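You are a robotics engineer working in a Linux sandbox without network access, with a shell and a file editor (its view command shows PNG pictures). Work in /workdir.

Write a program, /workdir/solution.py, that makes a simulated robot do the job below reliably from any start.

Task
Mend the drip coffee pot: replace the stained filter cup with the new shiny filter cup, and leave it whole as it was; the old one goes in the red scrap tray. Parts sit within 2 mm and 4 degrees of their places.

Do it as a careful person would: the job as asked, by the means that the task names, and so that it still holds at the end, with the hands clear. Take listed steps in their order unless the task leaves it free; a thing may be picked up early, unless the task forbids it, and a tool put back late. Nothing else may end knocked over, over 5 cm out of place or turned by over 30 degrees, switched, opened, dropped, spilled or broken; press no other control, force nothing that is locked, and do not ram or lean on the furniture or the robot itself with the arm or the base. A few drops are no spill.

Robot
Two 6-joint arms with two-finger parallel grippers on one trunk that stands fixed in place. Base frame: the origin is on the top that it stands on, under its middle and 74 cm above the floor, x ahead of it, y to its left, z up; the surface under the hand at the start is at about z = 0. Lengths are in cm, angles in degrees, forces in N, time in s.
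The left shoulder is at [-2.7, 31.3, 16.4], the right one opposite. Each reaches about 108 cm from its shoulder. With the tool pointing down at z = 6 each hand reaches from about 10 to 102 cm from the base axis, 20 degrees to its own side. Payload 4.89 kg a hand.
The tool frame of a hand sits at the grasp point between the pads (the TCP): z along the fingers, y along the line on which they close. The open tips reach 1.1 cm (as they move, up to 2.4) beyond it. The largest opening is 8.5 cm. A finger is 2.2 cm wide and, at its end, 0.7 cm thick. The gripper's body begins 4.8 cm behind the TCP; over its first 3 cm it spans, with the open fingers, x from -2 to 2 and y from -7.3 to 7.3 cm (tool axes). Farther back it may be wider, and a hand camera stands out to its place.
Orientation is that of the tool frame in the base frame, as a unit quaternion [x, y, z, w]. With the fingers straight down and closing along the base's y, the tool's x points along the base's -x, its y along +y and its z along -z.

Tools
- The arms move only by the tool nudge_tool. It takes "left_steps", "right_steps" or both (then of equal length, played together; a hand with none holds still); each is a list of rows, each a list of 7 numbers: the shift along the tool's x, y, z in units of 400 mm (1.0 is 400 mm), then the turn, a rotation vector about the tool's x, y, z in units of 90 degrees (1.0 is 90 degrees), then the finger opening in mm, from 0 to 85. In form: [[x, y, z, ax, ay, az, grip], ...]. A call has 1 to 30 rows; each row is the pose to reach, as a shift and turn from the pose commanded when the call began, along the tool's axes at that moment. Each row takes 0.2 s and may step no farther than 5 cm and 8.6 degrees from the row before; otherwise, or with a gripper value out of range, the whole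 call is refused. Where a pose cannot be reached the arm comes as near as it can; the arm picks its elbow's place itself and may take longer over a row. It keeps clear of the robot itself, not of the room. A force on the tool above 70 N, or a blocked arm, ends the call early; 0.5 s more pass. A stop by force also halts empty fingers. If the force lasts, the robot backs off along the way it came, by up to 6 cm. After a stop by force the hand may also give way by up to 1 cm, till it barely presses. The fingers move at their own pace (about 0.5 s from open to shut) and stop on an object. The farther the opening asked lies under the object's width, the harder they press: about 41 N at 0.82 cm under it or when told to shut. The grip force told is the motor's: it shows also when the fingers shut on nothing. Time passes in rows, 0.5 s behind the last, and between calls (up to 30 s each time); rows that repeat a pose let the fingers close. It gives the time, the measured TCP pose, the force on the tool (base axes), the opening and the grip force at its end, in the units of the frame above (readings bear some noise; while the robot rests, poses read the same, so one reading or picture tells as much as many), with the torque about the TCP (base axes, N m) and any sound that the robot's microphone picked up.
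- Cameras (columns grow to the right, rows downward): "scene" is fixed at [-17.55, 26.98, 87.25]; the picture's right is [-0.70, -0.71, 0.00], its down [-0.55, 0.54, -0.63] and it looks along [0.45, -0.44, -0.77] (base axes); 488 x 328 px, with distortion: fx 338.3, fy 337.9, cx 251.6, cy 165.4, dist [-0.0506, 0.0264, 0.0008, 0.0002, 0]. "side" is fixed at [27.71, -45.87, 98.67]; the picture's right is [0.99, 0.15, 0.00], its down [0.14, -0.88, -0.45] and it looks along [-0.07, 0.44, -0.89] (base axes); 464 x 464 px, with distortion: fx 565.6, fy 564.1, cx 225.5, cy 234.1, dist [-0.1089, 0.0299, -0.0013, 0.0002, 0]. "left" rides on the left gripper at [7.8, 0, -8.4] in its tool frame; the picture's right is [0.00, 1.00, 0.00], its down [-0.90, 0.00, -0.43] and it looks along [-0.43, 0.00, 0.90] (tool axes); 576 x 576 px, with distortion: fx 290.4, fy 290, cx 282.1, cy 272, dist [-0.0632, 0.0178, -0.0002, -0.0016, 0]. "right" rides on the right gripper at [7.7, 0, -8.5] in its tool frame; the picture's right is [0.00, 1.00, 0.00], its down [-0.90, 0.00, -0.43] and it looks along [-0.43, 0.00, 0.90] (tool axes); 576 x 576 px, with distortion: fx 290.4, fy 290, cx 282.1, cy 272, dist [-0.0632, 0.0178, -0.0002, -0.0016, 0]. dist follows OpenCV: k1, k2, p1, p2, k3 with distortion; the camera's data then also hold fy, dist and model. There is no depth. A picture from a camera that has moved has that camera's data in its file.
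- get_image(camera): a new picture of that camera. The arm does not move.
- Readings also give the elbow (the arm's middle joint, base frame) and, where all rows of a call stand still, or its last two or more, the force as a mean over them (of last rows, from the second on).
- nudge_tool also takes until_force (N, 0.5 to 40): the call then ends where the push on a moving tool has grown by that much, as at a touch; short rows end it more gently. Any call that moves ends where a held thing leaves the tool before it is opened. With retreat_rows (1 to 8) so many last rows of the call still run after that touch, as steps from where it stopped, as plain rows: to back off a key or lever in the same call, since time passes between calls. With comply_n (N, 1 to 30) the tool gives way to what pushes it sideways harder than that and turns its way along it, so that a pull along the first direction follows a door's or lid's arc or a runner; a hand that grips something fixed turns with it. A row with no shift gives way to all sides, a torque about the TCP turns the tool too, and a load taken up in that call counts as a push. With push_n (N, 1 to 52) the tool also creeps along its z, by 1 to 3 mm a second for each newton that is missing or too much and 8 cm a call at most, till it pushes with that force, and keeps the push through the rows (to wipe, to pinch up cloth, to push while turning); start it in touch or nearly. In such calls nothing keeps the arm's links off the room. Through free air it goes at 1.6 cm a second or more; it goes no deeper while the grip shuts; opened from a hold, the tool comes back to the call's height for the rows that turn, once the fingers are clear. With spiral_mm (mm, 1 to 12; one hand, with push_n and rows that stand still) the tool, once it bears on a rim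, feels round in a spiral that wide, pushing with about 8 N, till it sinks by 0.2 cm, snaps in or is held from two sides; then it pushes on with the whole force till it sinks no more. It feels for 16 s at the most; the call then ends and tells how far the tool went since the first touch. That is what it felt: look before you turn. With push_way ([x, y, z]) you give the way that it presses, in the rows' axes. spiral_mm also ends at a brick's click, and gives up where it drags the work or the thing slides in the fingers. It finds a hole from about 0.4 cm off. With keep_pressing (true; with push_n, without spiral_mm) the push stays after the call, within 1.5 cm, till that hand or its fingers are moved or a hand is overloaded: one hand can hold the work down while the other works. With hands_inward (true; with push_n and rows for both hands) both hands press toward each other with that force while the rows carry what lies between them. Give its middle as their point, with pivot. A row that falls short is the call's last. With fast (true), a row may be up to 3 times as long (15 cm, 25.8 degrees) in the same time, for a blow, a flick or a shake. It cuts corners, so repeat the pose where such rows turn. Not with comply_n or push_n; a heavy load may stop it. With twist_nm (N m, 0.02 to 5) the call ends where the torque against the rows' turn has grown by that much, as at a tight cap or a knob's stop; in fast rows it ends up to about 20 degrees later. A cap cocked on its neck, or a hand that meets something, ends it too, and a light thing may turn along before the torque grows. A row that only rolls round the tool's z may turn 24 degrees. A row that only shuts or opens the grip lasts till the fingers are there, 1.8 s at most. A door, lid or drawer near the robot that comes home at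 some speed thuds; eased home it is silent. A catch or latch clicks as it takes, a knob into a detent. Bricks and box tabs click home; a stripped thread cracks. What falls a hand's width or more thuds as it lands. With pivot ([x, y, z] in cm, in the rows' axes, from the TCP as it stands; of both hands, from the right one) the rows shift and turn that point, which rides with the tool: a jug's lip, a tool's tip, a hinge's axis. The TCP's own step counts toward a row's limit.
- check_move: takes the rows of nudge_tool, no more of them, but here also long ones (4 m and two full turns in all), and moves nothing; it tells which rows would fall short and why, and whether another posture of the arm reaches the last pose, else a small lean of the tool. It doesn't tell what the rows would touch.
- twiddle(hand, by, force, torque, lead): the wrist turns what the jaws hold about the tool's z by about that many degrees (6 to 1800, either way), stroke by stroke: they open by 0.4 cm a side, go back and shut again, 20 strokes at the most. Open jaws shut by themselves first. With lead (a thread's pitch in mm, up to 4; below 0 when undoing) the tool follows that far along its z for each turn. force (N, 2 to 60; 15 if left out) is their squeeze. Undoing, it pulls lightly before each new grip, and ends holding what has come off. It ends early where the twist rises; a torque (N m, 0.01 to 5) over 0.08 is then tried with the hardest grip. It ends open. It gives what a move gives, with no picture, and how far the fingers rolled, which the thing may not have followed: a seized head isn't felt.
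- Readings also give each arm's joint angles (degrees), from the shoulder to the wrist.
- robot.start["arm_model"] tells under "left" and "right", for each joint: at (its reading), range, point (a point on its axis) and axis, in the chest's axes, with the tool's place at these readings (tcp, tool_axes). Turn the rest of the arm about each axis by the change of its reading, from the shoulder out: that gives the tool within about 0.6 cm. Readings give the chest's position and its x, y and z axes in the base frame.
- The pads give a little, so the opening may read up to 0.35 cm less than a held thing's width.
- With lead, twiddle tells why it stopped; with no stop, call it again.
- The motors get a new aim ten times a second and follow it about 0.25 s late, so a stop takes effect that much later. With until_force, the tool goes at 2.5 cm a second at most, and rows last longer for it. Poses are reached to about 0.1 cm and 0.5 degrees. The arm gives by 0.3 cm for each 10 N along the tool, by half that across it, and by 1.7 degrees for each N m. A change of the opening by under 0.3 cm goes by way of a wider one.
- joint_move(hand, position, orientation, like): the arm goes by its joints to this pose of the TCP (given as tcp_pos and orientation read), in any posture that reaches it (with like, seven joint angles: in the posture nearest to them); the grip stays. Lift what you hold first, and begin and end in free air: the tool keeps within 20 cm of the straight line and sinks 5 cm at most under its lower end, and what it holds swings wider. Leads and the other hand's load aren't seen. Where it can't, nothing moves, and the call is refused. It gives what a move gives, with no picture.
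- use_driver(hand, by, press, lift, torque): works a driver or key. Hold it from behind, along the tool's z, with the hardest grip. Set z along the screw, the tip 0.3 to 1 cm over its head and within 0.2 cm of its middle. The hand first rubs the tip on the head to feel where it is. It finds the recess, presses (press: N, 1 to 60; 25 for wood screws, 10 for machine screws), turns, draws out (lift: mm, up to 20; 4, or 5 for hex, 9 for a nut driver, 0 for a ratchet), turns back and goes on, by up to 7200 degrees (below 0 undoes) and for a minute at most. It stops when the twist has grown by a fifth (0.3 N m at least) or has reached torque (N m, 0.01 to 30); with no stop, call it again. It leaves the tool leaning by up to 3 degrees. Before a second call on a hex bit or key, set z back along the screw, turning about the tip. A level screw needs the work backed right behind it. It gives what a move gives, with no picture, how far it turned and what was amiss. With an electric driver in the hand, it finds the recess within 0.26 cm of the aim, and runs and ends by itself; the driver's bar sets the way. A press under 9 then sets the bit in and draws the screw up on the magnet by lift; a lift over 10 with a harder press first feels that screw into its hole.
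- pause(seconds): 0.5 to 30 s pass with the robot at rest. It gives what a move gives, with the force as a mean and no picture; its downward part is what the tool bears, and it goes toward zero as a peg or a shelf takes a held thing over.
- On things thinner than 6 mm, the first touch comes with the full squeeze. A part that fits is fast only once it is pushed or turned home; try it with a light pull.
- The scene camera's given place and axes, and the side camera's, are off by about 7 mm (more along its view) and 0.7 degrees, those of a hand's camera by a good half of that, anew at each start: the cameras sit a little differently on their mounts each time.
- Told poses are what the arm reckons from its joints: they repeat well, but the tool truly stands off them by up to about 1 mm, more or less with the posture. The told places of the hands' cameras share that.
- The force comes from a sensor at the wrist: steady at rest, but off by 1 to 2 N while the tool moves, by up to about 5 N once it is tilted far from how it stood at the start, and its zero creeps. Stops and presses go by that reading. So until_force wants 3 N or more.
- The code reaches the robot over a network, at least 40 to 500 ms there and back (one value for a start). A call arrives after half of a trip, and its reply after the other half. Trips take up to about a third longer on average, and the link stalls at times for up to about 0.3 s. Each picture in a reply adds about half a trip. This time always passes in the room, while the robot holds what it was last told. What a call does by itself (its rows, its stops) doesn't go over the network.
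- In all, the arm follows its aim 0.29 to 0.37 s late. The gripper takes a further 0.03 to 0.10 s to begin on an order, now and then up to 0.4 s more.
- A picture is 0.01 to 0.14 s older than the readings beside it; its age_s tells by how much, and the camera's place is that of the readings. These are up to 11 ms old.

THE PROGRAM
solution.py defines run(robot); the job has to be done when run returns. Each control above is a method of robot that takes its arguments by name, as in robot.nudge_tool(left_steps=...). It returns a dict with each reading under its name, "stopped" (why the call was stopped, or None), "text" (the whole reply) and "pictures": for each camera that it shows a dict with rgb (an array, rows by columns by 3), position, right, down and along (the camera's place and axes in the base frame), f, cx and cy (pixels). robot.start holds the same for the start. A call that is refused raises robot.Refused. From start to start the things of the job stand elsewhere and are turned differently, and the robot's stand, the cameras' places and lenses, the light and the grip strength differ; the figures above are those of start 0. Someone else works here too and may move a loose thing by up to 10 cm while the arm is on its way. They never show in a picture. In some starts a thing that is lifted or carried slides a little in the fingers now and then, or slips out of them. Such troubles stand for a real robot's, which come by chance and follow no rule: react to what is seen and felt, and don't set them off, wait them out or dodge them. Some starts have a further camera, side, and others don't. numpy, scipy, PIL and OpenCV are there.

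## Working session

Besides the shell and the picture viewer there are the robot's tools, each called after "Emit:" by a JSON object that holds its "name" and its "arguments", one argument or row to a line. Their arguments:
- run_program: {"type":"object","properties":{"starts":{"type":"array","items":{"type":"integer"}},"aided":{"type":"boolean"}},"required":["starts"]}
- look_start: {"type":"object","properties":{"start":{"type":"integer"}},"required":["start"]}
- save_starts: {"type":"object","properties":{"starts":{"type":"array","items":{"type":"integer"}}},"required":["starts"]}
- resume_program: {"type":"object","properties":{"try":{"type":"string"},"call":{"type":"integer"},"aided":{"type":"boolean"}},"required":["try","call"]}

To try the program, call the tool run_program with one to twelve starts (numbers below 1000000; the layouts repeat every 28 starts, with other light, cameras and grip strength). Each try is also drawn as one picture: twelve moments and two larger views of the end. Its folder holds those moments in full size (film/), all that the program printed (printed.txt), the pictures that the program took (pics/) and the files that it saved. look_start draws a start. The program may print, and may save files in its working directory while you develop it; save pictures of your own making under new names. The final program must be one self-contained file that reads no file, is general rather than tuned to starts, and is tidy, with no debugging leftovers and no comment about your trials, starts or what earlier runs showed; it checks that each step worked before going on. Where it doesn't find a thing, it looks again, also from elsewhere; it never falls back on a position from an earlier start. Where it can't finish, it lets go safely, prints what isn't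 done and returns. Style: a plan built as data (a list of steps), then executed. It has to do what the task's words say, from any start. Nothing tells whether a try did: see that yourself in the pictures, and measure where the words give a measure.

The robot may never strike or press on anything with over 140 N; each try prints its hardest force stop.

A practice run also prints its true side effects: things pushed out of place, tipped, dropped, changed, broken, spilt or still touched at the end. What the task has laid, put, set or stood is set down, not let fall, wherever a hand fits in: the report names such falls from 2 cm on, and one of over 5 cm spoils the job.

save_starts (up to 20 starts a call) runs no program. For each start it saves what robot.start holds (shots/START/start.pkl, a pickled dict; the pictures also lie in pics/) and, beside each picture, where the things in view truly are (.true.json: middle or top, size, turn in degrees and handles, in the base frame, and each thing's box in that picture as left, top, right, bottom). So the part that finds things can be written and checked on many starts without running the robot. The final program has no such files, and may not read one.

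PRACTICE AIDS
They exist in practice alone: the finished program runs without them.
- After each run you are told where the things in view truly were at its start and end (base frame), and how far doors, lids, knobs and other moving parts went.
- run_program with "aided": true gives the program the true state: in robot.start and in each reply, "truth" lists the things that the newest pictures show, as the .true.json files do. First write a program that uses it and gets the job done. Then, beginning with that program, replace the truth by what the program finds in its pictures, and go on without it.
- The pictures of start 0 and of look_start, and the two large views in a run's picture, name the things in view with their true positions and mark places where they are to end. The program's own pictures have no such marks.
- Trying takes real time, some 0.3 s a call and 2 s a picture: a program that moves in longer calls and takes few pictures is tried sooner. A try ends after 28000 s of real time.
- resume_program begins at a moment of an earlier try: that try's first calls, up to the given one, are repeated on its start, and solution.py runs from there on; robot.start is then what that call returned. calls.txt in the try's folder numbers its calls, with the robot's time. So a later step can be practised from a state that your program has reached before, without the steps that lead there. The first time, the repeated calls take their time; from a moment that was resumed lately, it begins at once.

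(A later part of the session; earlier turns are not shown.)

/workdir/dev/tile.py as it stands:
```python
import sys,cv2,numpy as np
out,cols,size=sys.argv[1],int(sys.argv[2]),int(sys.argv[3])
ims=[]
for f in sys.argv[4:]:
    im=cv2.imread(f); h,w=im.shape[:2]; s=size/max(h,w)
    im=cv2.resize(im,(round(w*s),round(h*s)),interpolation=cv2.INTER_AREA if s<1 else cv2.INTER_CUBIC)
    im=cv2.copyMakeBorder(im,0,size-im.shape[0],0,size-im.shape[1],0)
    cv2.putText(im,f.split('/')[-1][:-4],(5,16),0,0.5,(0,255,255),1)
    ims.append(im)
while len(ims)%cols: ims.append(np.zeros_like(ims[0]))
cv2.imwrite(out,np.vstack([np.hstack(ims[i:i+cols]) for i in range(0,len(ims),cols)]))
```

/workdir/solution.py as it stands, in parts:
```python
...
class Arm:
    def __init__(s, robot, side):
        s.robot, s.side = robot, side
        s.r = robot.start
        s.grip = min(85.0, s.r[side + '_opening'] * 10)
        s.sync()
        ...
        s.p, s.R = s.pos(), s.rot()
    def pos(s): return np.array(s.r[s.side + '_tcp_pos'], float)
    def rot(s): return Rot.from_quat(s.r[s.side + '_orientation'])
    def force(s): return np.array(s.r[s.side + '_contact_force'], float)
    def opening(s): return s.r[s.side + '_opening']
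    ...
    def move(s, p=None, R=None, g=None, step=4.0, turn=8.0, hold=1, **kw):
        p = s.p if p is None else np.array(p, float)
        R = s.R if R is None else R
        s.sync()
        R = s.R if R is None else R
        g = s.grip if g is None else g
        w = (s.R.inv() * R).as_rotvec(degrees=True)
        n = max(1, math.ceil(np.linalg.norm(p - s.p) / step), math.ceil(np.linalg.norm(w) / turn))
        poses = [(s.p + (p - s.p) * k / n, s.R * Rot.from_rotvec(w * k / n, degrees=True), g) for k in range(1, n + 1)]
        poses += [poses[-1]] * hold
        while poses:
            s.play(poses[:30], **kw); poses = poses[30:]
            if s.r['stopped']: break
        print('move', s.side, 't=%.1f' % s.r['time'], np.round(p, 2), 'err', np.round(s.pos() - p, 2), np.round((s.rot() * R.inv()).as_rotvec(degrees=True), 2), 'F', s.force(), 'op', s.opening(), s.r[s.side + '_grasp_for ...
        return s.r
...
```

Emit:
{"name": "resume_program", "arguments": {
  "try": "006_start0",
  "call": 85,
  "aided": true
}}

```text
start 0: the program ran to its end; ended at 236 s after 80 calls; force stops 0; side effects: none; picture: runs/007_start0/film.png
truly, at the start (base frame, cm): drip pot middle [21.8, -11.5, 4.2], turned -92.0 degrees; shiny filter cup middle [24.4, -23.8, 4.2], turned 178.0 degrees; drip pot lid middle [21.8, -11.4, 14.5], turned -92.0 degrees; stained filter cup middle [21.8, -11.4, 9.4], turned -92.0 degrees; scrap top [25.9, 14.2, 0.4], turned -91.0 degrees; drip coffee pot leaflet middle [44.9, -12.4, 13.3], turned -93.0 degrees; kitchen scale middle [78.0, -40.0, 16.9], turned 0.0 degrees; dial middle [75.0, -14.0, 20.8], turned to 0.0 degrees (shut 0.0, open 355.0); coffee board middle [21.8, -11.4, 0.4], turned -92.0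 degrees; red scrap tray middle [25.9, 14.2, 1.4], turned -91.0 degrees; kitchen timer middle [75.0, -14.0, 17.7], turned 0.0 degrees
truly, at the end (base frame, cm): drip pot middle [21.8, -11.5, 4.2], turned -92.0 degrees; shiny filter cup middle [21.9, -11.4, 9.4], turned 178.0 degrees; coffee press disc middle [21.8, -11.4, 8.9], turned -92.0 degrees; drip pot lid middle [21.9, -11.4, 14.5], turned -93.0 degrees; stained filter cup middle [25.9, 14.2, 3.8], turned -92.0 degrees; scrap top [25.9, 14.2, 0.4], turned -91.0 degrees; coffee board middle [21.8, -11.4, 0.4], turned -92.0 degrees; drip coffee pot leaflet middle [44.9, -12.4, 13.3], turned -93.0 degrees; red scrap tray middle [25.9, 14.2, 1.4], turned -91.0 degrees
truly, parts that move: dial turns from 0 (shut) to 355 (open) degrees: 0 at the start, 0 to 0 on the way, 0 at the end; bag clip jaw turns from 0 (shut) to 110 (open) degrees: -0 at the start, -0 to -0 on the way, -0 at the end
 40.9 [47.4, 7.0, 0.0, 128.8, 135.8, 89.8, 47.2] []
move left t=220.7 [24.8  1.6  8.3] err [-0.03  0.07  0.03] [-0. -0. -0.] F [-0.3  0.2 -0.2] op 1.8 40.6 [47.4, 4.4, 0.0, 127.6, 132.0, 89.7, 47.2] []
move left t=223.0 [24.8  1.6 24. ] err [-0.03  0.02 -0.01] [-0. -0. -0.] F [-0.6  0.5 -0.2] op 1.8 40.8 [47.4, -7.2, 0.0, 112.6, 105.3, 89.7, 47.2] []
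move left t=224.7 [ 21.85 -11.4   24.  ] err [-0.04  0.01 -0.04] [-0. -0. -0.] F [-0.5  0.4  0.3] op 1.8 41.1 [59.5, 8.3, 0.0, 96.9, 105.3, 89.7, 59.3] []
   T drip pot [21.8, -11.5, 4.2] [15.4, 8.6, 6.8] -92.0 0 [0.8, 7.6]
   T shiny filter cup [21.9, -11.4, 9.4] [7.6, 7.6, 6.8] 177.0 0 [6.0, 12.8]
   T coffee press disc [21.8, -11.4, 8.9] [5.2, 5.2, 5.0] -92.0 0 [6.4, 11.4]
   T water spreader dish [22.0, -11.4, 12.9] [6.2, 6.2, 2.6] -92.0 0 [11.6, 14.2]
   T drip pot lid [21.8, -11.4, 20.7] [7.0, 7.0, 4.5] -93.0 0 [18.5, 23.0]
   T stained filter cup [25.9, 14.2, 3.8] [7.6, 7.6, 6.8] -92.0 0 [0.4, 7.2]
move left t=226.0 [ 21.85 -11.4   20.7 ] err [-0.02 -0.03  0.  ] [-0. -0. -0.] F [0.  0.6 0.5] op 1.8 41.2 [59.5, 9.7, 0.0, 100.2, 110.0, 89.7, 59.3] []
STOPPED stopped in row 15 (left hand): the force on the tool changed by as much as was asked; the commanded pose now lies on the row's line, as far along as the tool got
move left t=229.7 [ 21.85 -11.4   16.7 ] err [-0.01 -0.08  1.69] [-0. -0. -0.] F [-0.5  0.3 -0.2] op 1.8 40.6 [59.5, 11.0, 0.0, 102.4, 113.4, 89.7, 59.3] []
move left t=231.4 [ 21.84 -11.48  18.39] err [0. 0. 0.] [0. 0. 0.] F [-0.3  0.1  0.1] op 4.0 0.1 [59.5, 11.0, 0.0, 102.4, 113.4, 89.7, 59.3] []
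move left t=233.1 [ 21.85 -11.4   23.7 ] err [-0.01  0.02  0.08] [0. 0. 0.] F [0.1 0.7 0.1] op 4.0 0.0 [59.4, 8.4, 0.0, 97.1, 105.6, 89.7, 59.3] []
move left t=234.6 [ 21.85 -11.4   23.7 ] err [-0.02  0.02 -0.06] [0. 0. 0.] F [-0.2  0.4  0.4] op 8.52 0.1 [59.4, 8.4, 0.0, 97.3, 105.8, 89.7, 59.3] []
   T drip pot [21.8, -11.5, 4.2] [15.4, 8.6, 6.8] -92.0 0 [0.8, 7.6]
   T shiny filter cup [21.9, -11.4, 9.4] [7.6, 7.6, 6.8] 178.0 0 [6.0, 12.8]
   T coffee press disc [21.8, -11.4, 8.9] [5.2, 5.2, 5.0] -92.0 0 [6.4, 11.4]
   T water spreader dish [22.0, -11.4, 12.9] [6.2, 6.2, 2.6] -92.0 0 [11.6, 14.2]
   T drip pot lid [21.9, -11.4, 14.5] [7.0, 7.0, 4.5] -93.0 0 [12.2, 16.7]
   T stained filter cup [25.9, 14.2, 3.8] [7.6, 7.6, 6.8] -92.0 0 [0.4, 7.2]
move left t=235.8 [ 21.85 -11.4   24.  ] err [ 0.06 -0.03  0.06] [0. 0. 0.] F [-0.1  0.3  0.2] op 8.52 0.1 [59.4, 8.4, 0.0, 96.7, 105.1, 89.7, 59.2] []
```

```bash
cd /workdir; grep -A1 STOPPED runs/007_start0/printed.txt | grep move | cut -c1-130;  grep "^move" runs/007_start0/printed.txt | sed -n '10,40p' | cut -c1-125; python3 dev/tile.py pics/t.png 5 390 $(ls runs/007_start0/pics/*left.png | tail -n 17)
```

```text
move left t=117.8 [25.9 14.2  4.9] err [0.05 0.01 1.  ] [-0.   -0.11  0.  ] F [-0.4  0.   0.9] op 6.0 40.0 [31.2, -7.5, 0.0, 143.9
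move left t=149.0 [ 21.85 -11.4   10.5 ] err [-0.01  0.02  1.01] [ 0.11 -0.11 -0.11] F [-0.4 -0.1  0.8] op 6.0 40.6 [59.5, 15.5, 0
move left t=179.6 [ 21.85 -11.4   11.5 ] err [-0.05  0.04  1.  ] [-0.11  0.    0.  ] F [-0.3  0.2  0.9] op 1.4 40.8 [59.6, 14.7, 0
move left t=204.9 [ 21.85 -11.4   14.5 ] err [0.   0.01 1.05] [-0.11  0.23 -0.  ] F [-0.5  0.2  0.5] op 1.28 41.1 [59.4, 12.6, 0.0
move left t=229.7 [ 21.85 -11.4   16.7 ] err [-0.01 -0.08  1.69] [-0. -0. -0.] F [-0.5  0.3 -0.2] op 1.8 40.6 [59.5, 11.0, 0.0, 10
move left t=129.7 [ 21.85 -11.4   24.  ] err [-0.06 -0.08 -0.02] [-0.11  0.    0.  ] F [0.1 0.1 0. ] op 8.48 0.1 [59.5, 8.4, 
move left t=131.4 [ 24.4 -23.8  24. ] err [ 0.09  0.04 -0.1 ] [-0.   -0.   -0.11] F [-0.3  0.3  0.3] op 8.48 0.0 [62.9, 25.5,
move left t=133.1 [ 24.4 -23.8  10.3] err [-0.03  0.05  0.04] [ 0.    0.11 -0.  ] F [0.  0.1 0.5] op 8.48 0.1 [63.0, 31.4, 0.
move left t=135.8 [ 24.4 -23.8   6.3] err [ 0.   -0.03  0.  ] [ 0.34 -0.34  0.46] F [-0.2  0.   0. ] op 8.48 0.1 [63.2, 34.3,
move left t=137.3 [ 24.4 -23.8   6.3] err [0.04 0.02 0.04] [-0.11  0.11 -0.11] F [-0.3  0.3  0.5] op 6.0 40.7 [62.9, 34.1, 0.
move left t=139.1 [ 24.4 -23.8   8.3] err [-0.03 -0.06 -0.01] [-0.23  0.11 -0.11] F [-0.4  0.6 -0.6] op 6.0 40.6 [63.0, 32.8,
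move left t=141.4 [ 24.4 -23.8  24. ] err [-0.01  0.01 -0.05] [ 0.46  0.11 -0.12] F [-0.1  0.1 -1. ] op 6.0 40.0 [63.1, 25.7,
move left t=143.1 [ 21.85 -11.4   24.  ] err [ 0.   -0.05 -0.04] [-0.11 -0.23 -0.11] F [ 0.1  0.1 -0.4] op 6.0 40.1 [59.5, 8.
move left t=144.7 [ 21.85 -11.4   14.5 ] err [-0.02 -0.04 -0.02] [-0.23  0.23  0.46] F [-0.4  0.3 -0.3] op 6.0 40.4 [59.3, 13
move left t=149.0 [ 21.85 -11.4   10.5 ] err [-0.01  0.02  1.01] [ 0.11 -0.11 -0.11] F [-0.4 -0.1  0.8] op 6.0 40.6 [59.5, 15
move left t=150.7 [ 21.84 -11.38  11.51] err [ 0.   -0.01  0.  ] [0. 0. 0.] F [-0.6  0.   0.6] op 8.48 0.1 [59.5, 15.5, 0.0, 
move left t=152.4 [ 21.85 -11.4   17.5 ] err [0.   0.02 0.02] [0. 0. 0.] F [-0.3  0.2  0.2] op 8.48 0.0 [59.5, 11.4, 0.0, 103
move left t=153.5 [ 21.85 -11.4   17.5 ] err [0.   0.02 0.01] [0. 0. 0.] F [-0.2  0.1  0.3] op 8.48 0.1 [59.5, 11.4, 0.0, 103
move left t=154.9 [ 21.85 -11.4   24.  ] err [ 0.    0.01 -0.07] [0. 0. 0.] F [-0.3 -0.2  0.4] op 8.48 0.1 [59.5, 8.4, 0.0, 9
move left t=156.6 [ 17.15 -23.4   24.  ] err [-0.02  0.03  0.05] [0. 0. 0.] F [-0.1  0.1  0.4] op 2.4 0.0 [68.7, 22.8, 0.0, 7
move left t=158.3 [ 17.15 -23.4   10.9 ] err [-0.01 -0.03  0.01] [0. 0. 0.] F [0.1 0.  0.5] op 2.4 0.0 [68.7, 28.8, 0.0, 89.4
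move left t=161.0 [ 17.15 -23.4    6.9 ] err [ 0.05 -0.11  0.02] [0. 0. 0.] F [-0.3  0.2  0.1] op 2.4 0.1 [68.6, 31.6, 0.0, 9
move left t=162.5 [ 17.15 -23.4    6.9 ] err [0.04 0.04 0.04] [-0.11  0.    0.  ] F [-0.4  0.1  1. ] op 1.4 40.6 [68.6, 31.4,
move left t=164.2 [ 17.15 -23.4    8.9 ] err [-0.03  0.01 -0.05] [0. 0. 0.] F [-0.1  0.3 -0.5] op 1.4 41.1 [68.7, 30.1, 0.0, 
move left t=166.5 [ 17.15 -23.4   24.  ] err [-0.04  0.04  0.04] [-0. -0.  0.] F [-0.4  0.1 -0.3] op 1.4 40.6 [68.7, 22.7, 0.
move left t=168.2 [ 21.85 -11.4   24.  ] err [ 0.   -0.02 -0.08] [-0. -0.  0.] F [-0.4  0.2 -0.2] op 1.4 40.5 [59.6, 8.5, 0.0
move left t=169.5 [ 21.85 -11.4   20.5 ] err [0.08 0.02 0.02] [-0. -0.  0.] F [0.  0.  0.3] op 1.4 40.3 [59.5, 9.9, 0.0, 100.
move left t=179.6 [ 21.85 -11.4   11.5 ] err [-0.05  0.04  1.  ] [-0.11  0.    0.  ] F [-0.3  0.2  0.9] op 1.4 40.8 [59.6, 14
move left t=181.3 [ 21.8  -11.36  12.5 ] err [ 0.   -0.01 -0.01] [ 0.11 -0.    0.  ] F [-0.2  0.1  0.2] op 2.44 0.1 [59.6, 14
move left t=183.2 [ 21.85 -11.4   18.5 ] err [ 0.06 -0.02 -0.02] [ 0.11 -0.    0.  ] F [-0.5  0.  -0.1] op 2.44 0.0 [59.5, 10
move left t=184.3 [ 21.85 -11.4   18.5 ] err [-0.11 -0.06  0.06] [ 0.11 -0.    0.  ] F [ 0.1  0.4 -0.1] op 8.52 0.1 [59.7, 10
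move left t=185.8 [ 21.85 -11.4   24.  ] err [0.08 0.08 0.  ] [-0.11 -0.11  0.  ] F [-0.4  0.4  0. ] op 8.52 0.0 [59.4, 8.2, 
move left t=187.5 [17.8  1.6 24. ] err [-0.05 -0.06 -0.07] [-0.11 -0.11  0.  ] F [-0.2  0.2  0.1] op 3.04 0.1 [55.2, -10.9, 0
move left t=189.2 [17.8  1.6  8.7] err [-0.05  0.03  0.04] [ 0. -0. -0.] F [0.  0.8 0.3] op 3.04 0.0 [55.2, 0.6, 0.0, 130.9, 
move left t=191.9 [17.8  1.6  4.7] err [-0.02  0.    0.03] [-0.11 -0.11  0.  ] F [-0.6  0.3  0.9] op 3.04 0.0 [55.2, 5.9, 0.0
move left t=193.4 [17.8  1.6  4.7] err [-0.01  0.    0.03] [ 0.34  0.34 -0.  ] F [-0.3  0.5  0.8] op 1.28 40.7 [55.1, 6.0, 0.
```

View /workdir/pics/t.png

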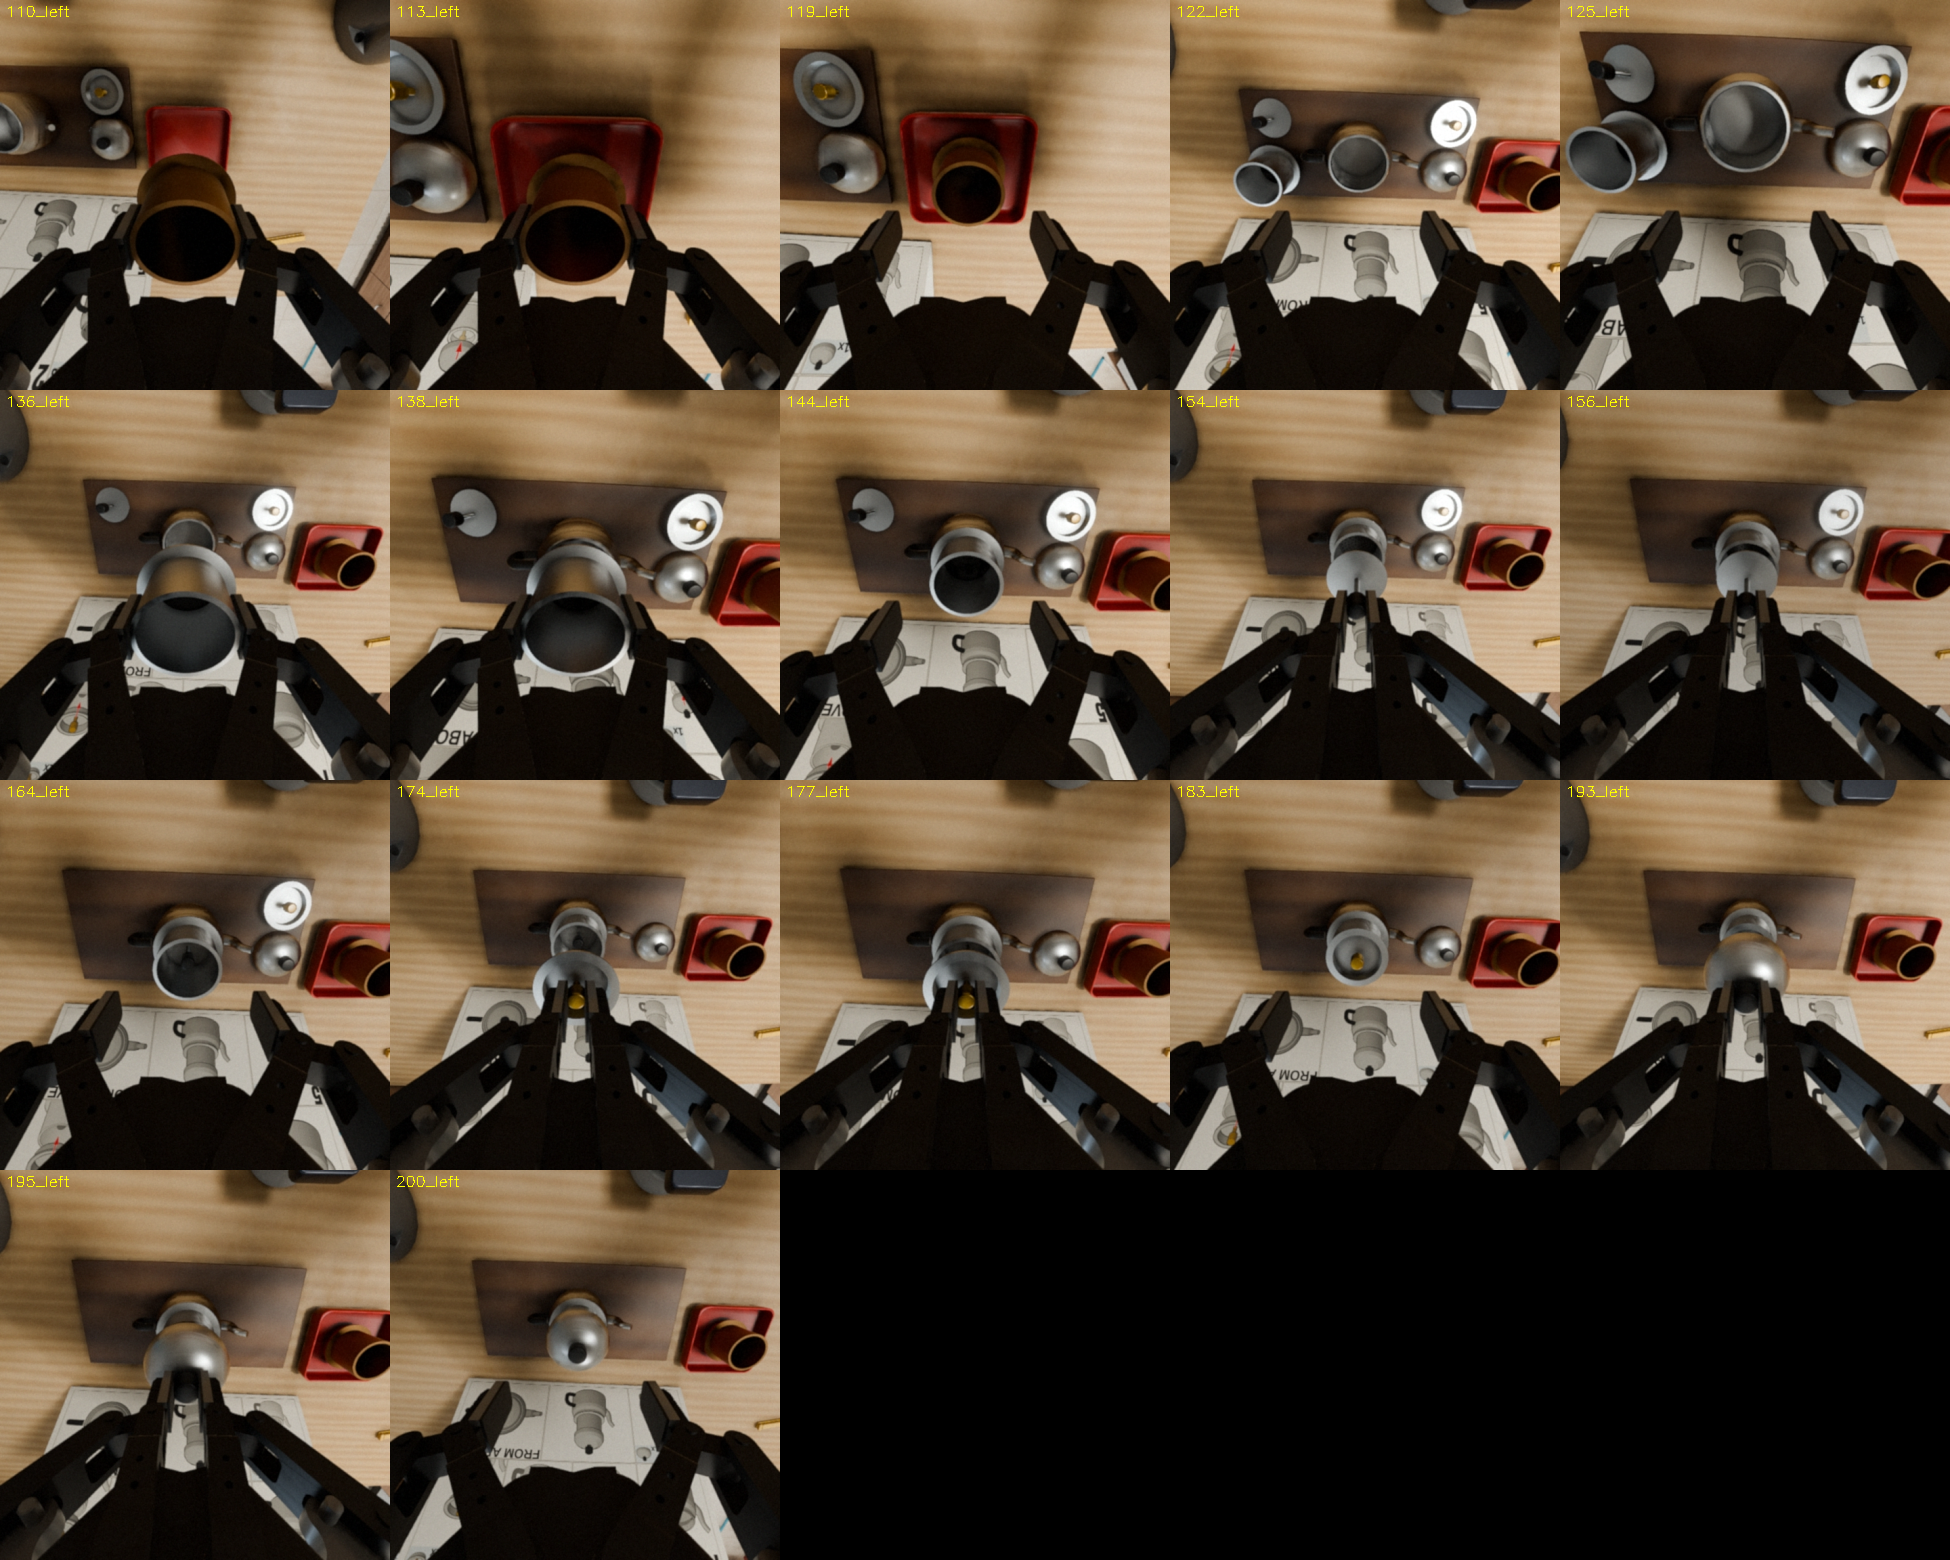

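```bash
cd /workdir; cat > dev/fk.py <<'E'
import pickle,numpy as np
from scipy.spatial.transform import Rotation as Rot
from scipy.optimize import least_squares
M=pickle.load(open('/workdir/shots/0/start.pkl','rb'))['arm_model']
def fk(side,q):
    m=M[side]; P=np.array(m['point']+[m['tcp']],float); A=np.array(m['axis'],float); T=np.array(m['tool_axes'])
    for i in range(7):
        if not A[i].any(): continue
        R=Rot.from_rotvec(A[i]/np.linalg.norm(A[i])*np.radians(q[i]-m['at'][i]))
        P[i+1:]=R.apply(P[i+1:]-P[i])+P[i]; A[i+1:]=R.apply(A[i+1:]) if i<6 else A[i+1:]; T=R.apply(T)
    return P+[0,0,16.4],T
def ik(side,p,yaw,q0=None):
    D=(Rot.from_euler('z',yaw,degrees=True)*Rot.from_quat([0,1,0,0])).as_matrix().T
    q0=np.array(M[side]['at']) if q0 is None else q0
    def f(q):
        P,T=fk(side,q); return np.r_[P[-1]-p,(T-D).ravel()*20,q[2]]
    return least_squares(f,q0).x
if __name__=='__main__':
    np.set_printoptions(precision=1,suppress=True,linewidth=200)
    for side,p,y in [('right',(38.9,-34.6,6),0),('right',(38.4,-27.9,30),0),('left',(38.9,-34.6,6),0),('right',(36,9,6),-90),('left',(17.4,15.1,6),0),('left',(18.7,-23.9,6),0),('left',(75,20,50),0),('right',(15,-80,40),-70),('right',(-10,-92,45),-110)]:
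        q=ik(side,p,y); print(side,p,q); print('   ',fk(side,q)[0][[1,3,4,5]].round(0).tolist())
E
python3 dev/fk.py; python3 dev/tile.py pics/t.png 3 600 shots/4/pics/000_scene.png shots/15/pics/000_scene.png shots/21/pics/000_side.png shots/22/pics/000_side.png shots/17/pics/000_scene.png shots/18/pics/000_side.png
```

```text
right (38.9, -34.6, 6) [-10.7  -8.4  -0.  144.5 136.1  90.  -10.7]
    [[9.0, -28.0, 16.0], [-0.0, -40.0, 58.0], [27.0, -45.0, 30.0], [29.0, -33.0, 30.0]]
right (38.4, -27.9, 30) [  1.2 -22.8   0.  114.8  92.   90.    1.2]
    [[6.0, -28.0, 16.0], [-10.0, -42.0, 56.0], [29.0, -41.0, 54.0], [28.0, -28.0, 54.0]]
left (38.9, -34.6, 6) [ 57.5  54.5  -0.   51.5 106.1  90.   57.5]
    [[-6.0, 35.0, 16.0], [24.0, 12.0, 41.0], [44.0, -19.0, 30.0], [34.0, -26.0, 30.0]]
right (36, 9, 6) [ 46.4  24.2  -0.  105.4 129.6  90.  136.4]
    [[-4.0, -32.0, 16.0], [17.0, -29.0, 55.0], [38.0, -7.0, 30.0], [29.0, 2.0, 30.0]]
left (17.4, 15.1, 6) [ 39.7 -17.4   0.  150.4 133.   90.   39.7]
    [[-3.0, 31.0, 16.0], [-4.0, 50.0, 57.0], [18.0, 31.0, 30.0], [10.0, 21.0, 30.0]]
left (18.7, -23.9, 6) [ 67.6  33.1  -0.   90.7 123.8  90.   67.6]
    [[-7.0, 37.0, 16.0], [14.0, 20.0, 52.0], [27.0, -10.0, 30.0], [15.0, -15.0, 30.0]]
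left (75, 20, 50) [ 6.8 46.3 -0.   0.  48.8 89.7  6.8]
    [[4.0, 28.0, 16.0], [36.0, 38.0, 46.0], [65.0, 34.0, 73.0], [63.0, 22.0, 73.0]]
right (15, -80, 40) [-96.7 -16.2   0.   96.   79.7  90.  -26.7]
    [[20.0, -44.0, 16.0], [8.0, -30.0, 57.0], [4.0, -69.0, 64.0], [16.0, -70.0, 64.0]]
right (-10, -92, 45) [-122.5    4.    -0.    70.6   74.6   90.   -12.5]
    [[18.0, -49.0, 16.0], [5.0, -45.0, 59.0], [-15.0, -77.0, 69.0], [-5.0, -84.0, 69.0]]
```

View /workdir/pics/t.png

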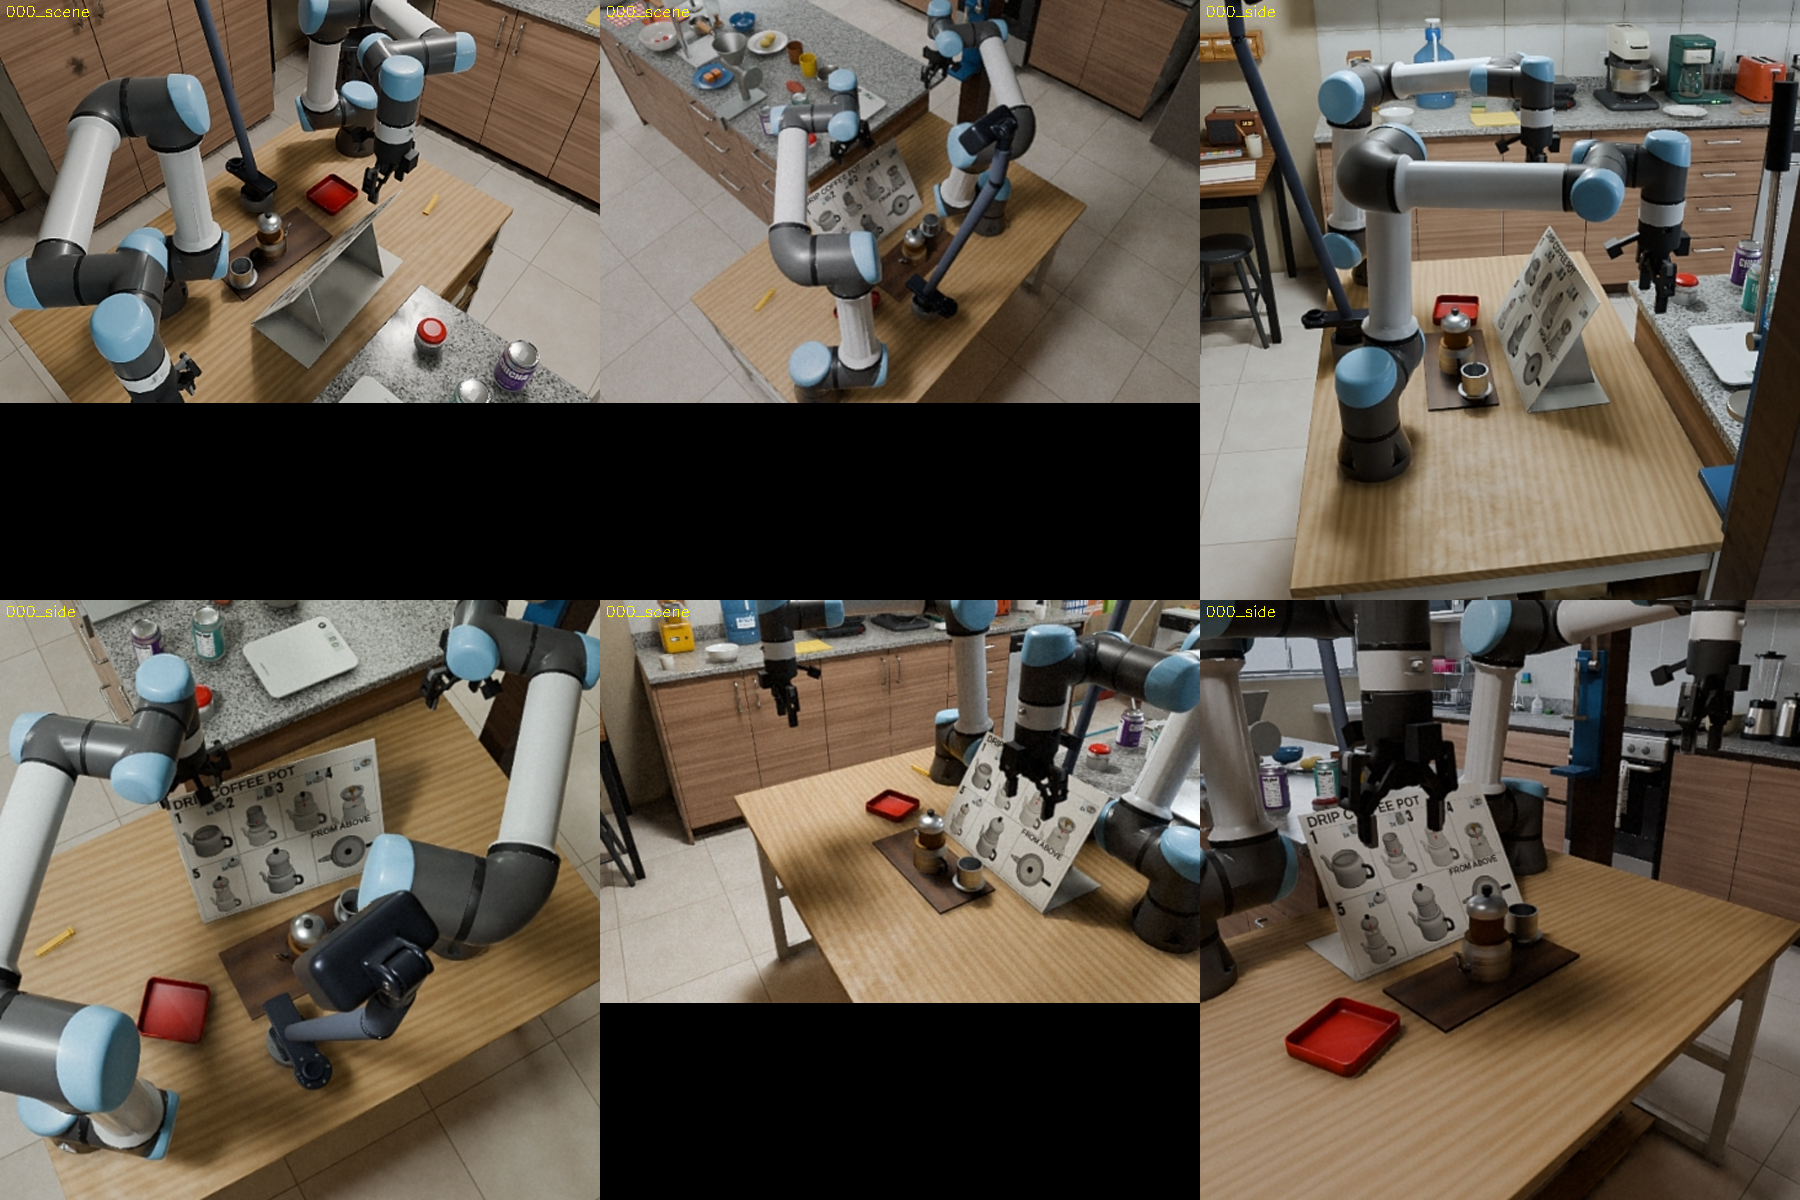

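```bash
cd /workdir; df -h . | tail -1; cat > dev/aided.py <<'E'
import math, pickle
import numpy as np, cv2
from scipy.spatial.transform import Rotation as Rot
Z=np.array([0,0,1.])
DOWN = Rot.from_quat([0, 1, 0, 0])
def down(yaw): return Rot.from_euler('z', yaw, degrees=True) * DOWN
LOG=[]; TRUE={}
class Arm:
    def __init__(s, robot, side):
        s.robot, s.side, s.r, s.grip, s.held = robot, side, robot.start, 85, None
        s.note(s.r)
    def note(s,r):
        for t in r.get('truth',[]): TRUE[t['name']]=t
    def pos(s): return np.array(s.r[s.side + '_tcp_pos'], float)
    def rot(s): return Rot.from_quat(s.r[s.side + '_orientation'])
    def force(s): return np.array(s.r[s.side + '_contact_force'], float)
    def opening(s): return s.r[s.side + '_opening']
    def path(s, way, g=None, step=4.0, hold=1, **kw):
        g = s.grip = s.grip if g is None else g
        p0,R0=s.pos(),s.rot(); poses=[]
        for p,R in way:
            p=np.array(p,float); w = (R0.inv() * R).as_rotvec(degrees=True)
            n = max(1, math.ceil(np.linalg.norm(p - p0) / step), math.ceil(np.linalg.norm(w) / 8))
            poses += [(p0 + (p - p0) * k / n, R0 * Rot.from_rotvec(w * k / n, degrees=True)) for k in range(1, n + 1)]
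            p0,R0=p,R
        poses += [poses[-1]] * hold
        while poses:
            p0,R0=s.pos(),s.rot()
            rows=[[*map(float,R0.inv().apply(p-p0)/40),*map(float,(R0.inv()*R).as_rotvec(degrees=True)/90),float(g)] for p,R in poses[:30]]
            poses=poses[30:]
            s.r = s.robot.nudge_tool(**{s.side + '_steps': rows}, **kw); s.note(s.r)
            if s.r['stopped']: print('STOPPED', s.r['stopped'][:150]); break
        p,R=way[-1]
        h=''
        if s.held:
            t=TRUE[s.held]; h='HELD %s %s tilt %s yaw %s'%(s.held,np.round(np.array(t['centre'])-s.pos(),2),t['tilt'],t['yaw'])
        snd=[l for l in s.r['text'].split('\n') if 'sound' in l or 'heard' in l]
        print('move', s.side, 't=%.1f' % s.r['time'], np.round(p, 1), 'err', np.round(s.pos() - p, 2), '%.1f'%np.degrees((s.rot() * R.inv()).magnitude()), 'F', s.force(), 'op', s.opening(), s.r[s.side + '_grasp_force'], 'j1',s.r[s.side + '_joint angles'][0],h,snd or '')
        return s.r['stopped']
    def move(s,p,yaw,**kw): return s.path([(p,down(yaw))],**kw)
    def shot(s, tag):
        r = s.robot.get_image(camera=s.side); s.note(r)
        c={k:v for k,v in r['pictures'][s.side].items() if k!='rgb'}
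        LOG.append(dict(tag=tag,cam=c,truth=r.get('truth'),p=s.pos(),q=s.rot().as_quat(),opening=s.opening(),side=s.side,held=s.held))
        pickle.dump(LOG,open('log.pkl','wb'))
def xy(n): return np.array(TRUE[n]['centre'][:2]+[0.])
PARTS={'lid':('drip pot lid',5.5,40,12.2),'dish':('water spreader dish',3.8,26,11.6),'disc':('coffee press disc',5.9,24,6.4),'old':('stained filter cup',5.5,85,6.0),'new':('shiny filter cup',5.5,85,6.0)}
def off(yaw): return -down(yaw).apply([7.8,0,0])
def run(robot):
    L, R = Arm(robot, 'left'), Arm(robot, 'right')
    p=L.pos(); L.path([([p[0],p[1],42],down(0)),([32,0,42],down(0))]); L.shot('survey')
    pot,tray=xy('drip pot lid'),xy('red scrap tray')
    print('leaflet',TRUE.get('drip coffee pot leaflet'))
    if tray[1]>pot[1]:
        A=L; R.r=L.r; p=R.pos(); a0=math.atan2(p[1]+42,p[0]-6)
        way=[([p[0],p[1],42],down(0))]
        for a in np.linspace(a0,math.radians(-120),8): way.append(([6+48*math.cos(a),-42+48*math.sin(a),42],down(math.degrees(a-a0))))
        R.path(way); L.r=R.r
    else:
        A=R; L.move([66,22,45],0); R.r=L.r; p=R.pos(); R.move([p[0],p[1],38],0)
    A.move(pot+[3,0,36],0); A.shot('over')
    pot=xy('drip pot lid')
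    A.move(pot+22*Z,0); A.shot('cal')
    A.move(pot+22*Z,90); A.shot('cal')
    A.path([(pot+22*Z,down(0)),(pot+22*Z,down(-90))]); A.shot('cal')
    a=math.radians(TRUE['coffee board']['yaw']); u=np.array([math.cos(a),math.sin(a),0]); v=np.cross(Z,u); b=xy('coffee board')
    spots={'lid':b-12.5*u+4*v,'dish':b-12.5*u-4*v,'disc':b+12.5*u-4.8*v}
    def pick(k,foot,yaw=0):
        n,tcp,g,_=PARTS[k]; z=foot+tcp
        p=xy(n) if n in TRUE else xy('drip pot')
        hi=max(z+4.5,19.5 if foot>2 else 17)
        c=A.pos(); top=max(c[2],hi,20)
        A.path([(np.r_[c[:2],top],A.rot()),(p+off(yaw)+top*Z,down(yaw)),(p+off(yaw)+hi*Z,down(yaw))],g=85); A.shot('nadir_'+k)
        for i in range(3):
            p=xy(n); h=max(z+4,16.5 if foot>2 else 0)
            A.path([(p+hi*Z,down(yaw)),(p+h*Z,down(yaw))],g=85 if k in('old','new') else 50); A.shot('hover_'+k)
            if np.linalg.norm(xy(n)-p)<0.25: break
            print('MOVED',n,p,xy(n)); A.move(p+hi*Z,yaw)
        p=xy(n)
        A.move(p+h*Z,yaw,g=g,hold=1)
        A.move(p+z*Z,yaw,step=0.5,until_force=5)
        A.move(p+z*Z,yaw,g=0,hold=2); A.held=n; A.shot('grip_'+k)
        A.move(p+(z+2)*Z,yaw,step=0.5,hold=0)
        A.move(p+(14.5+tcp)*Z,yaw,step=2.5); A.shot('lift_'+k)
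        return A.opening()>0.6
    def put(k,p,foot,clear,track=None,yaw=0):
        n,tcp,g,_=PARTS[k]; z=foot+tcp; hi=A.pos()[2]
        A.move(p+off(yaw)+hi*Z,yaw,step=3); A.shot('carry_'+k)
        if A.opening()<0.6: return False
        if track: p=xy(track)
        d=xy(n)-A.pos(); d[2]=0
        A.path([(p-d+hi*Z,down(yaw)),(p-d+(z+clear)*Z,down(yaw))],step=2.5); A.shot('above_'+k)
        if A.opening()<0.6: return False
        d=xy(n)-A.pos(); d[2]=0
        A.move(p-d+(z+clear)*Z,yaw,hold=0)
        A.move(p-d+(z-0.6)*Z,yaw,step=0.25,until_force=4)
        print('SEAT',k,round(A.pos()[2]-z,2)); A.shot('down_'+k)
        q=A.pos(); A.move(q,yaw,g=g,hold=2); A.held=None
        A.move(np.r_[q[:2],max(z+5,17 if foot>2 else 0)],yaw,step=1.5)
        return True
    def fail():
        print('LOST'); A.held=None; c=A.pos()
        A.move(np.r_[c[:2],24],0,g=85); A.shot('lost'); A.move(pot+[3,0,30],0); A.shot('lost'); A.move(pot+[3,0,30],-90); A.shot('lost')
        for t in TRUE.values():
            if 'tilt' in t: print(t['name'],t['centre'],t['tilt'])
    for k in ('lid','dish','disc'):
        if not(pick(k,PARTS[k][3]) and put(k,spots[k],0.8,1.5)): return fail()
    if not(pick('old',6.0) and put('old',xy('red scrap tray'),0.4,3.5,'red scrap tray')): return fail()
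    for k,clear,track in (('new',2.6,'drip pot'),('disc',7.3,'shiny filter cup'),('dish',2.2,'shiny filter cup'),('lid',3.0,'water spreader dish')):
        t=xy('stained filter cup')*0+(pot if track=='drip pot' else xy(track))
        if not(pick(k,0.8,-90 if k=='new' else 0) and put(k,t,PARTS[k][3],clear,None if k=='new' else track)): return fail()
    A.move(pot+22*Z,0,g=85); A.shot('end')
    A.move(pot+off(0)+22*Z,0); A.shot('end')
E
cp dev/aided.py solution.py
```

```text
/dev/vda        252G  1.6G   80G   2% /
```

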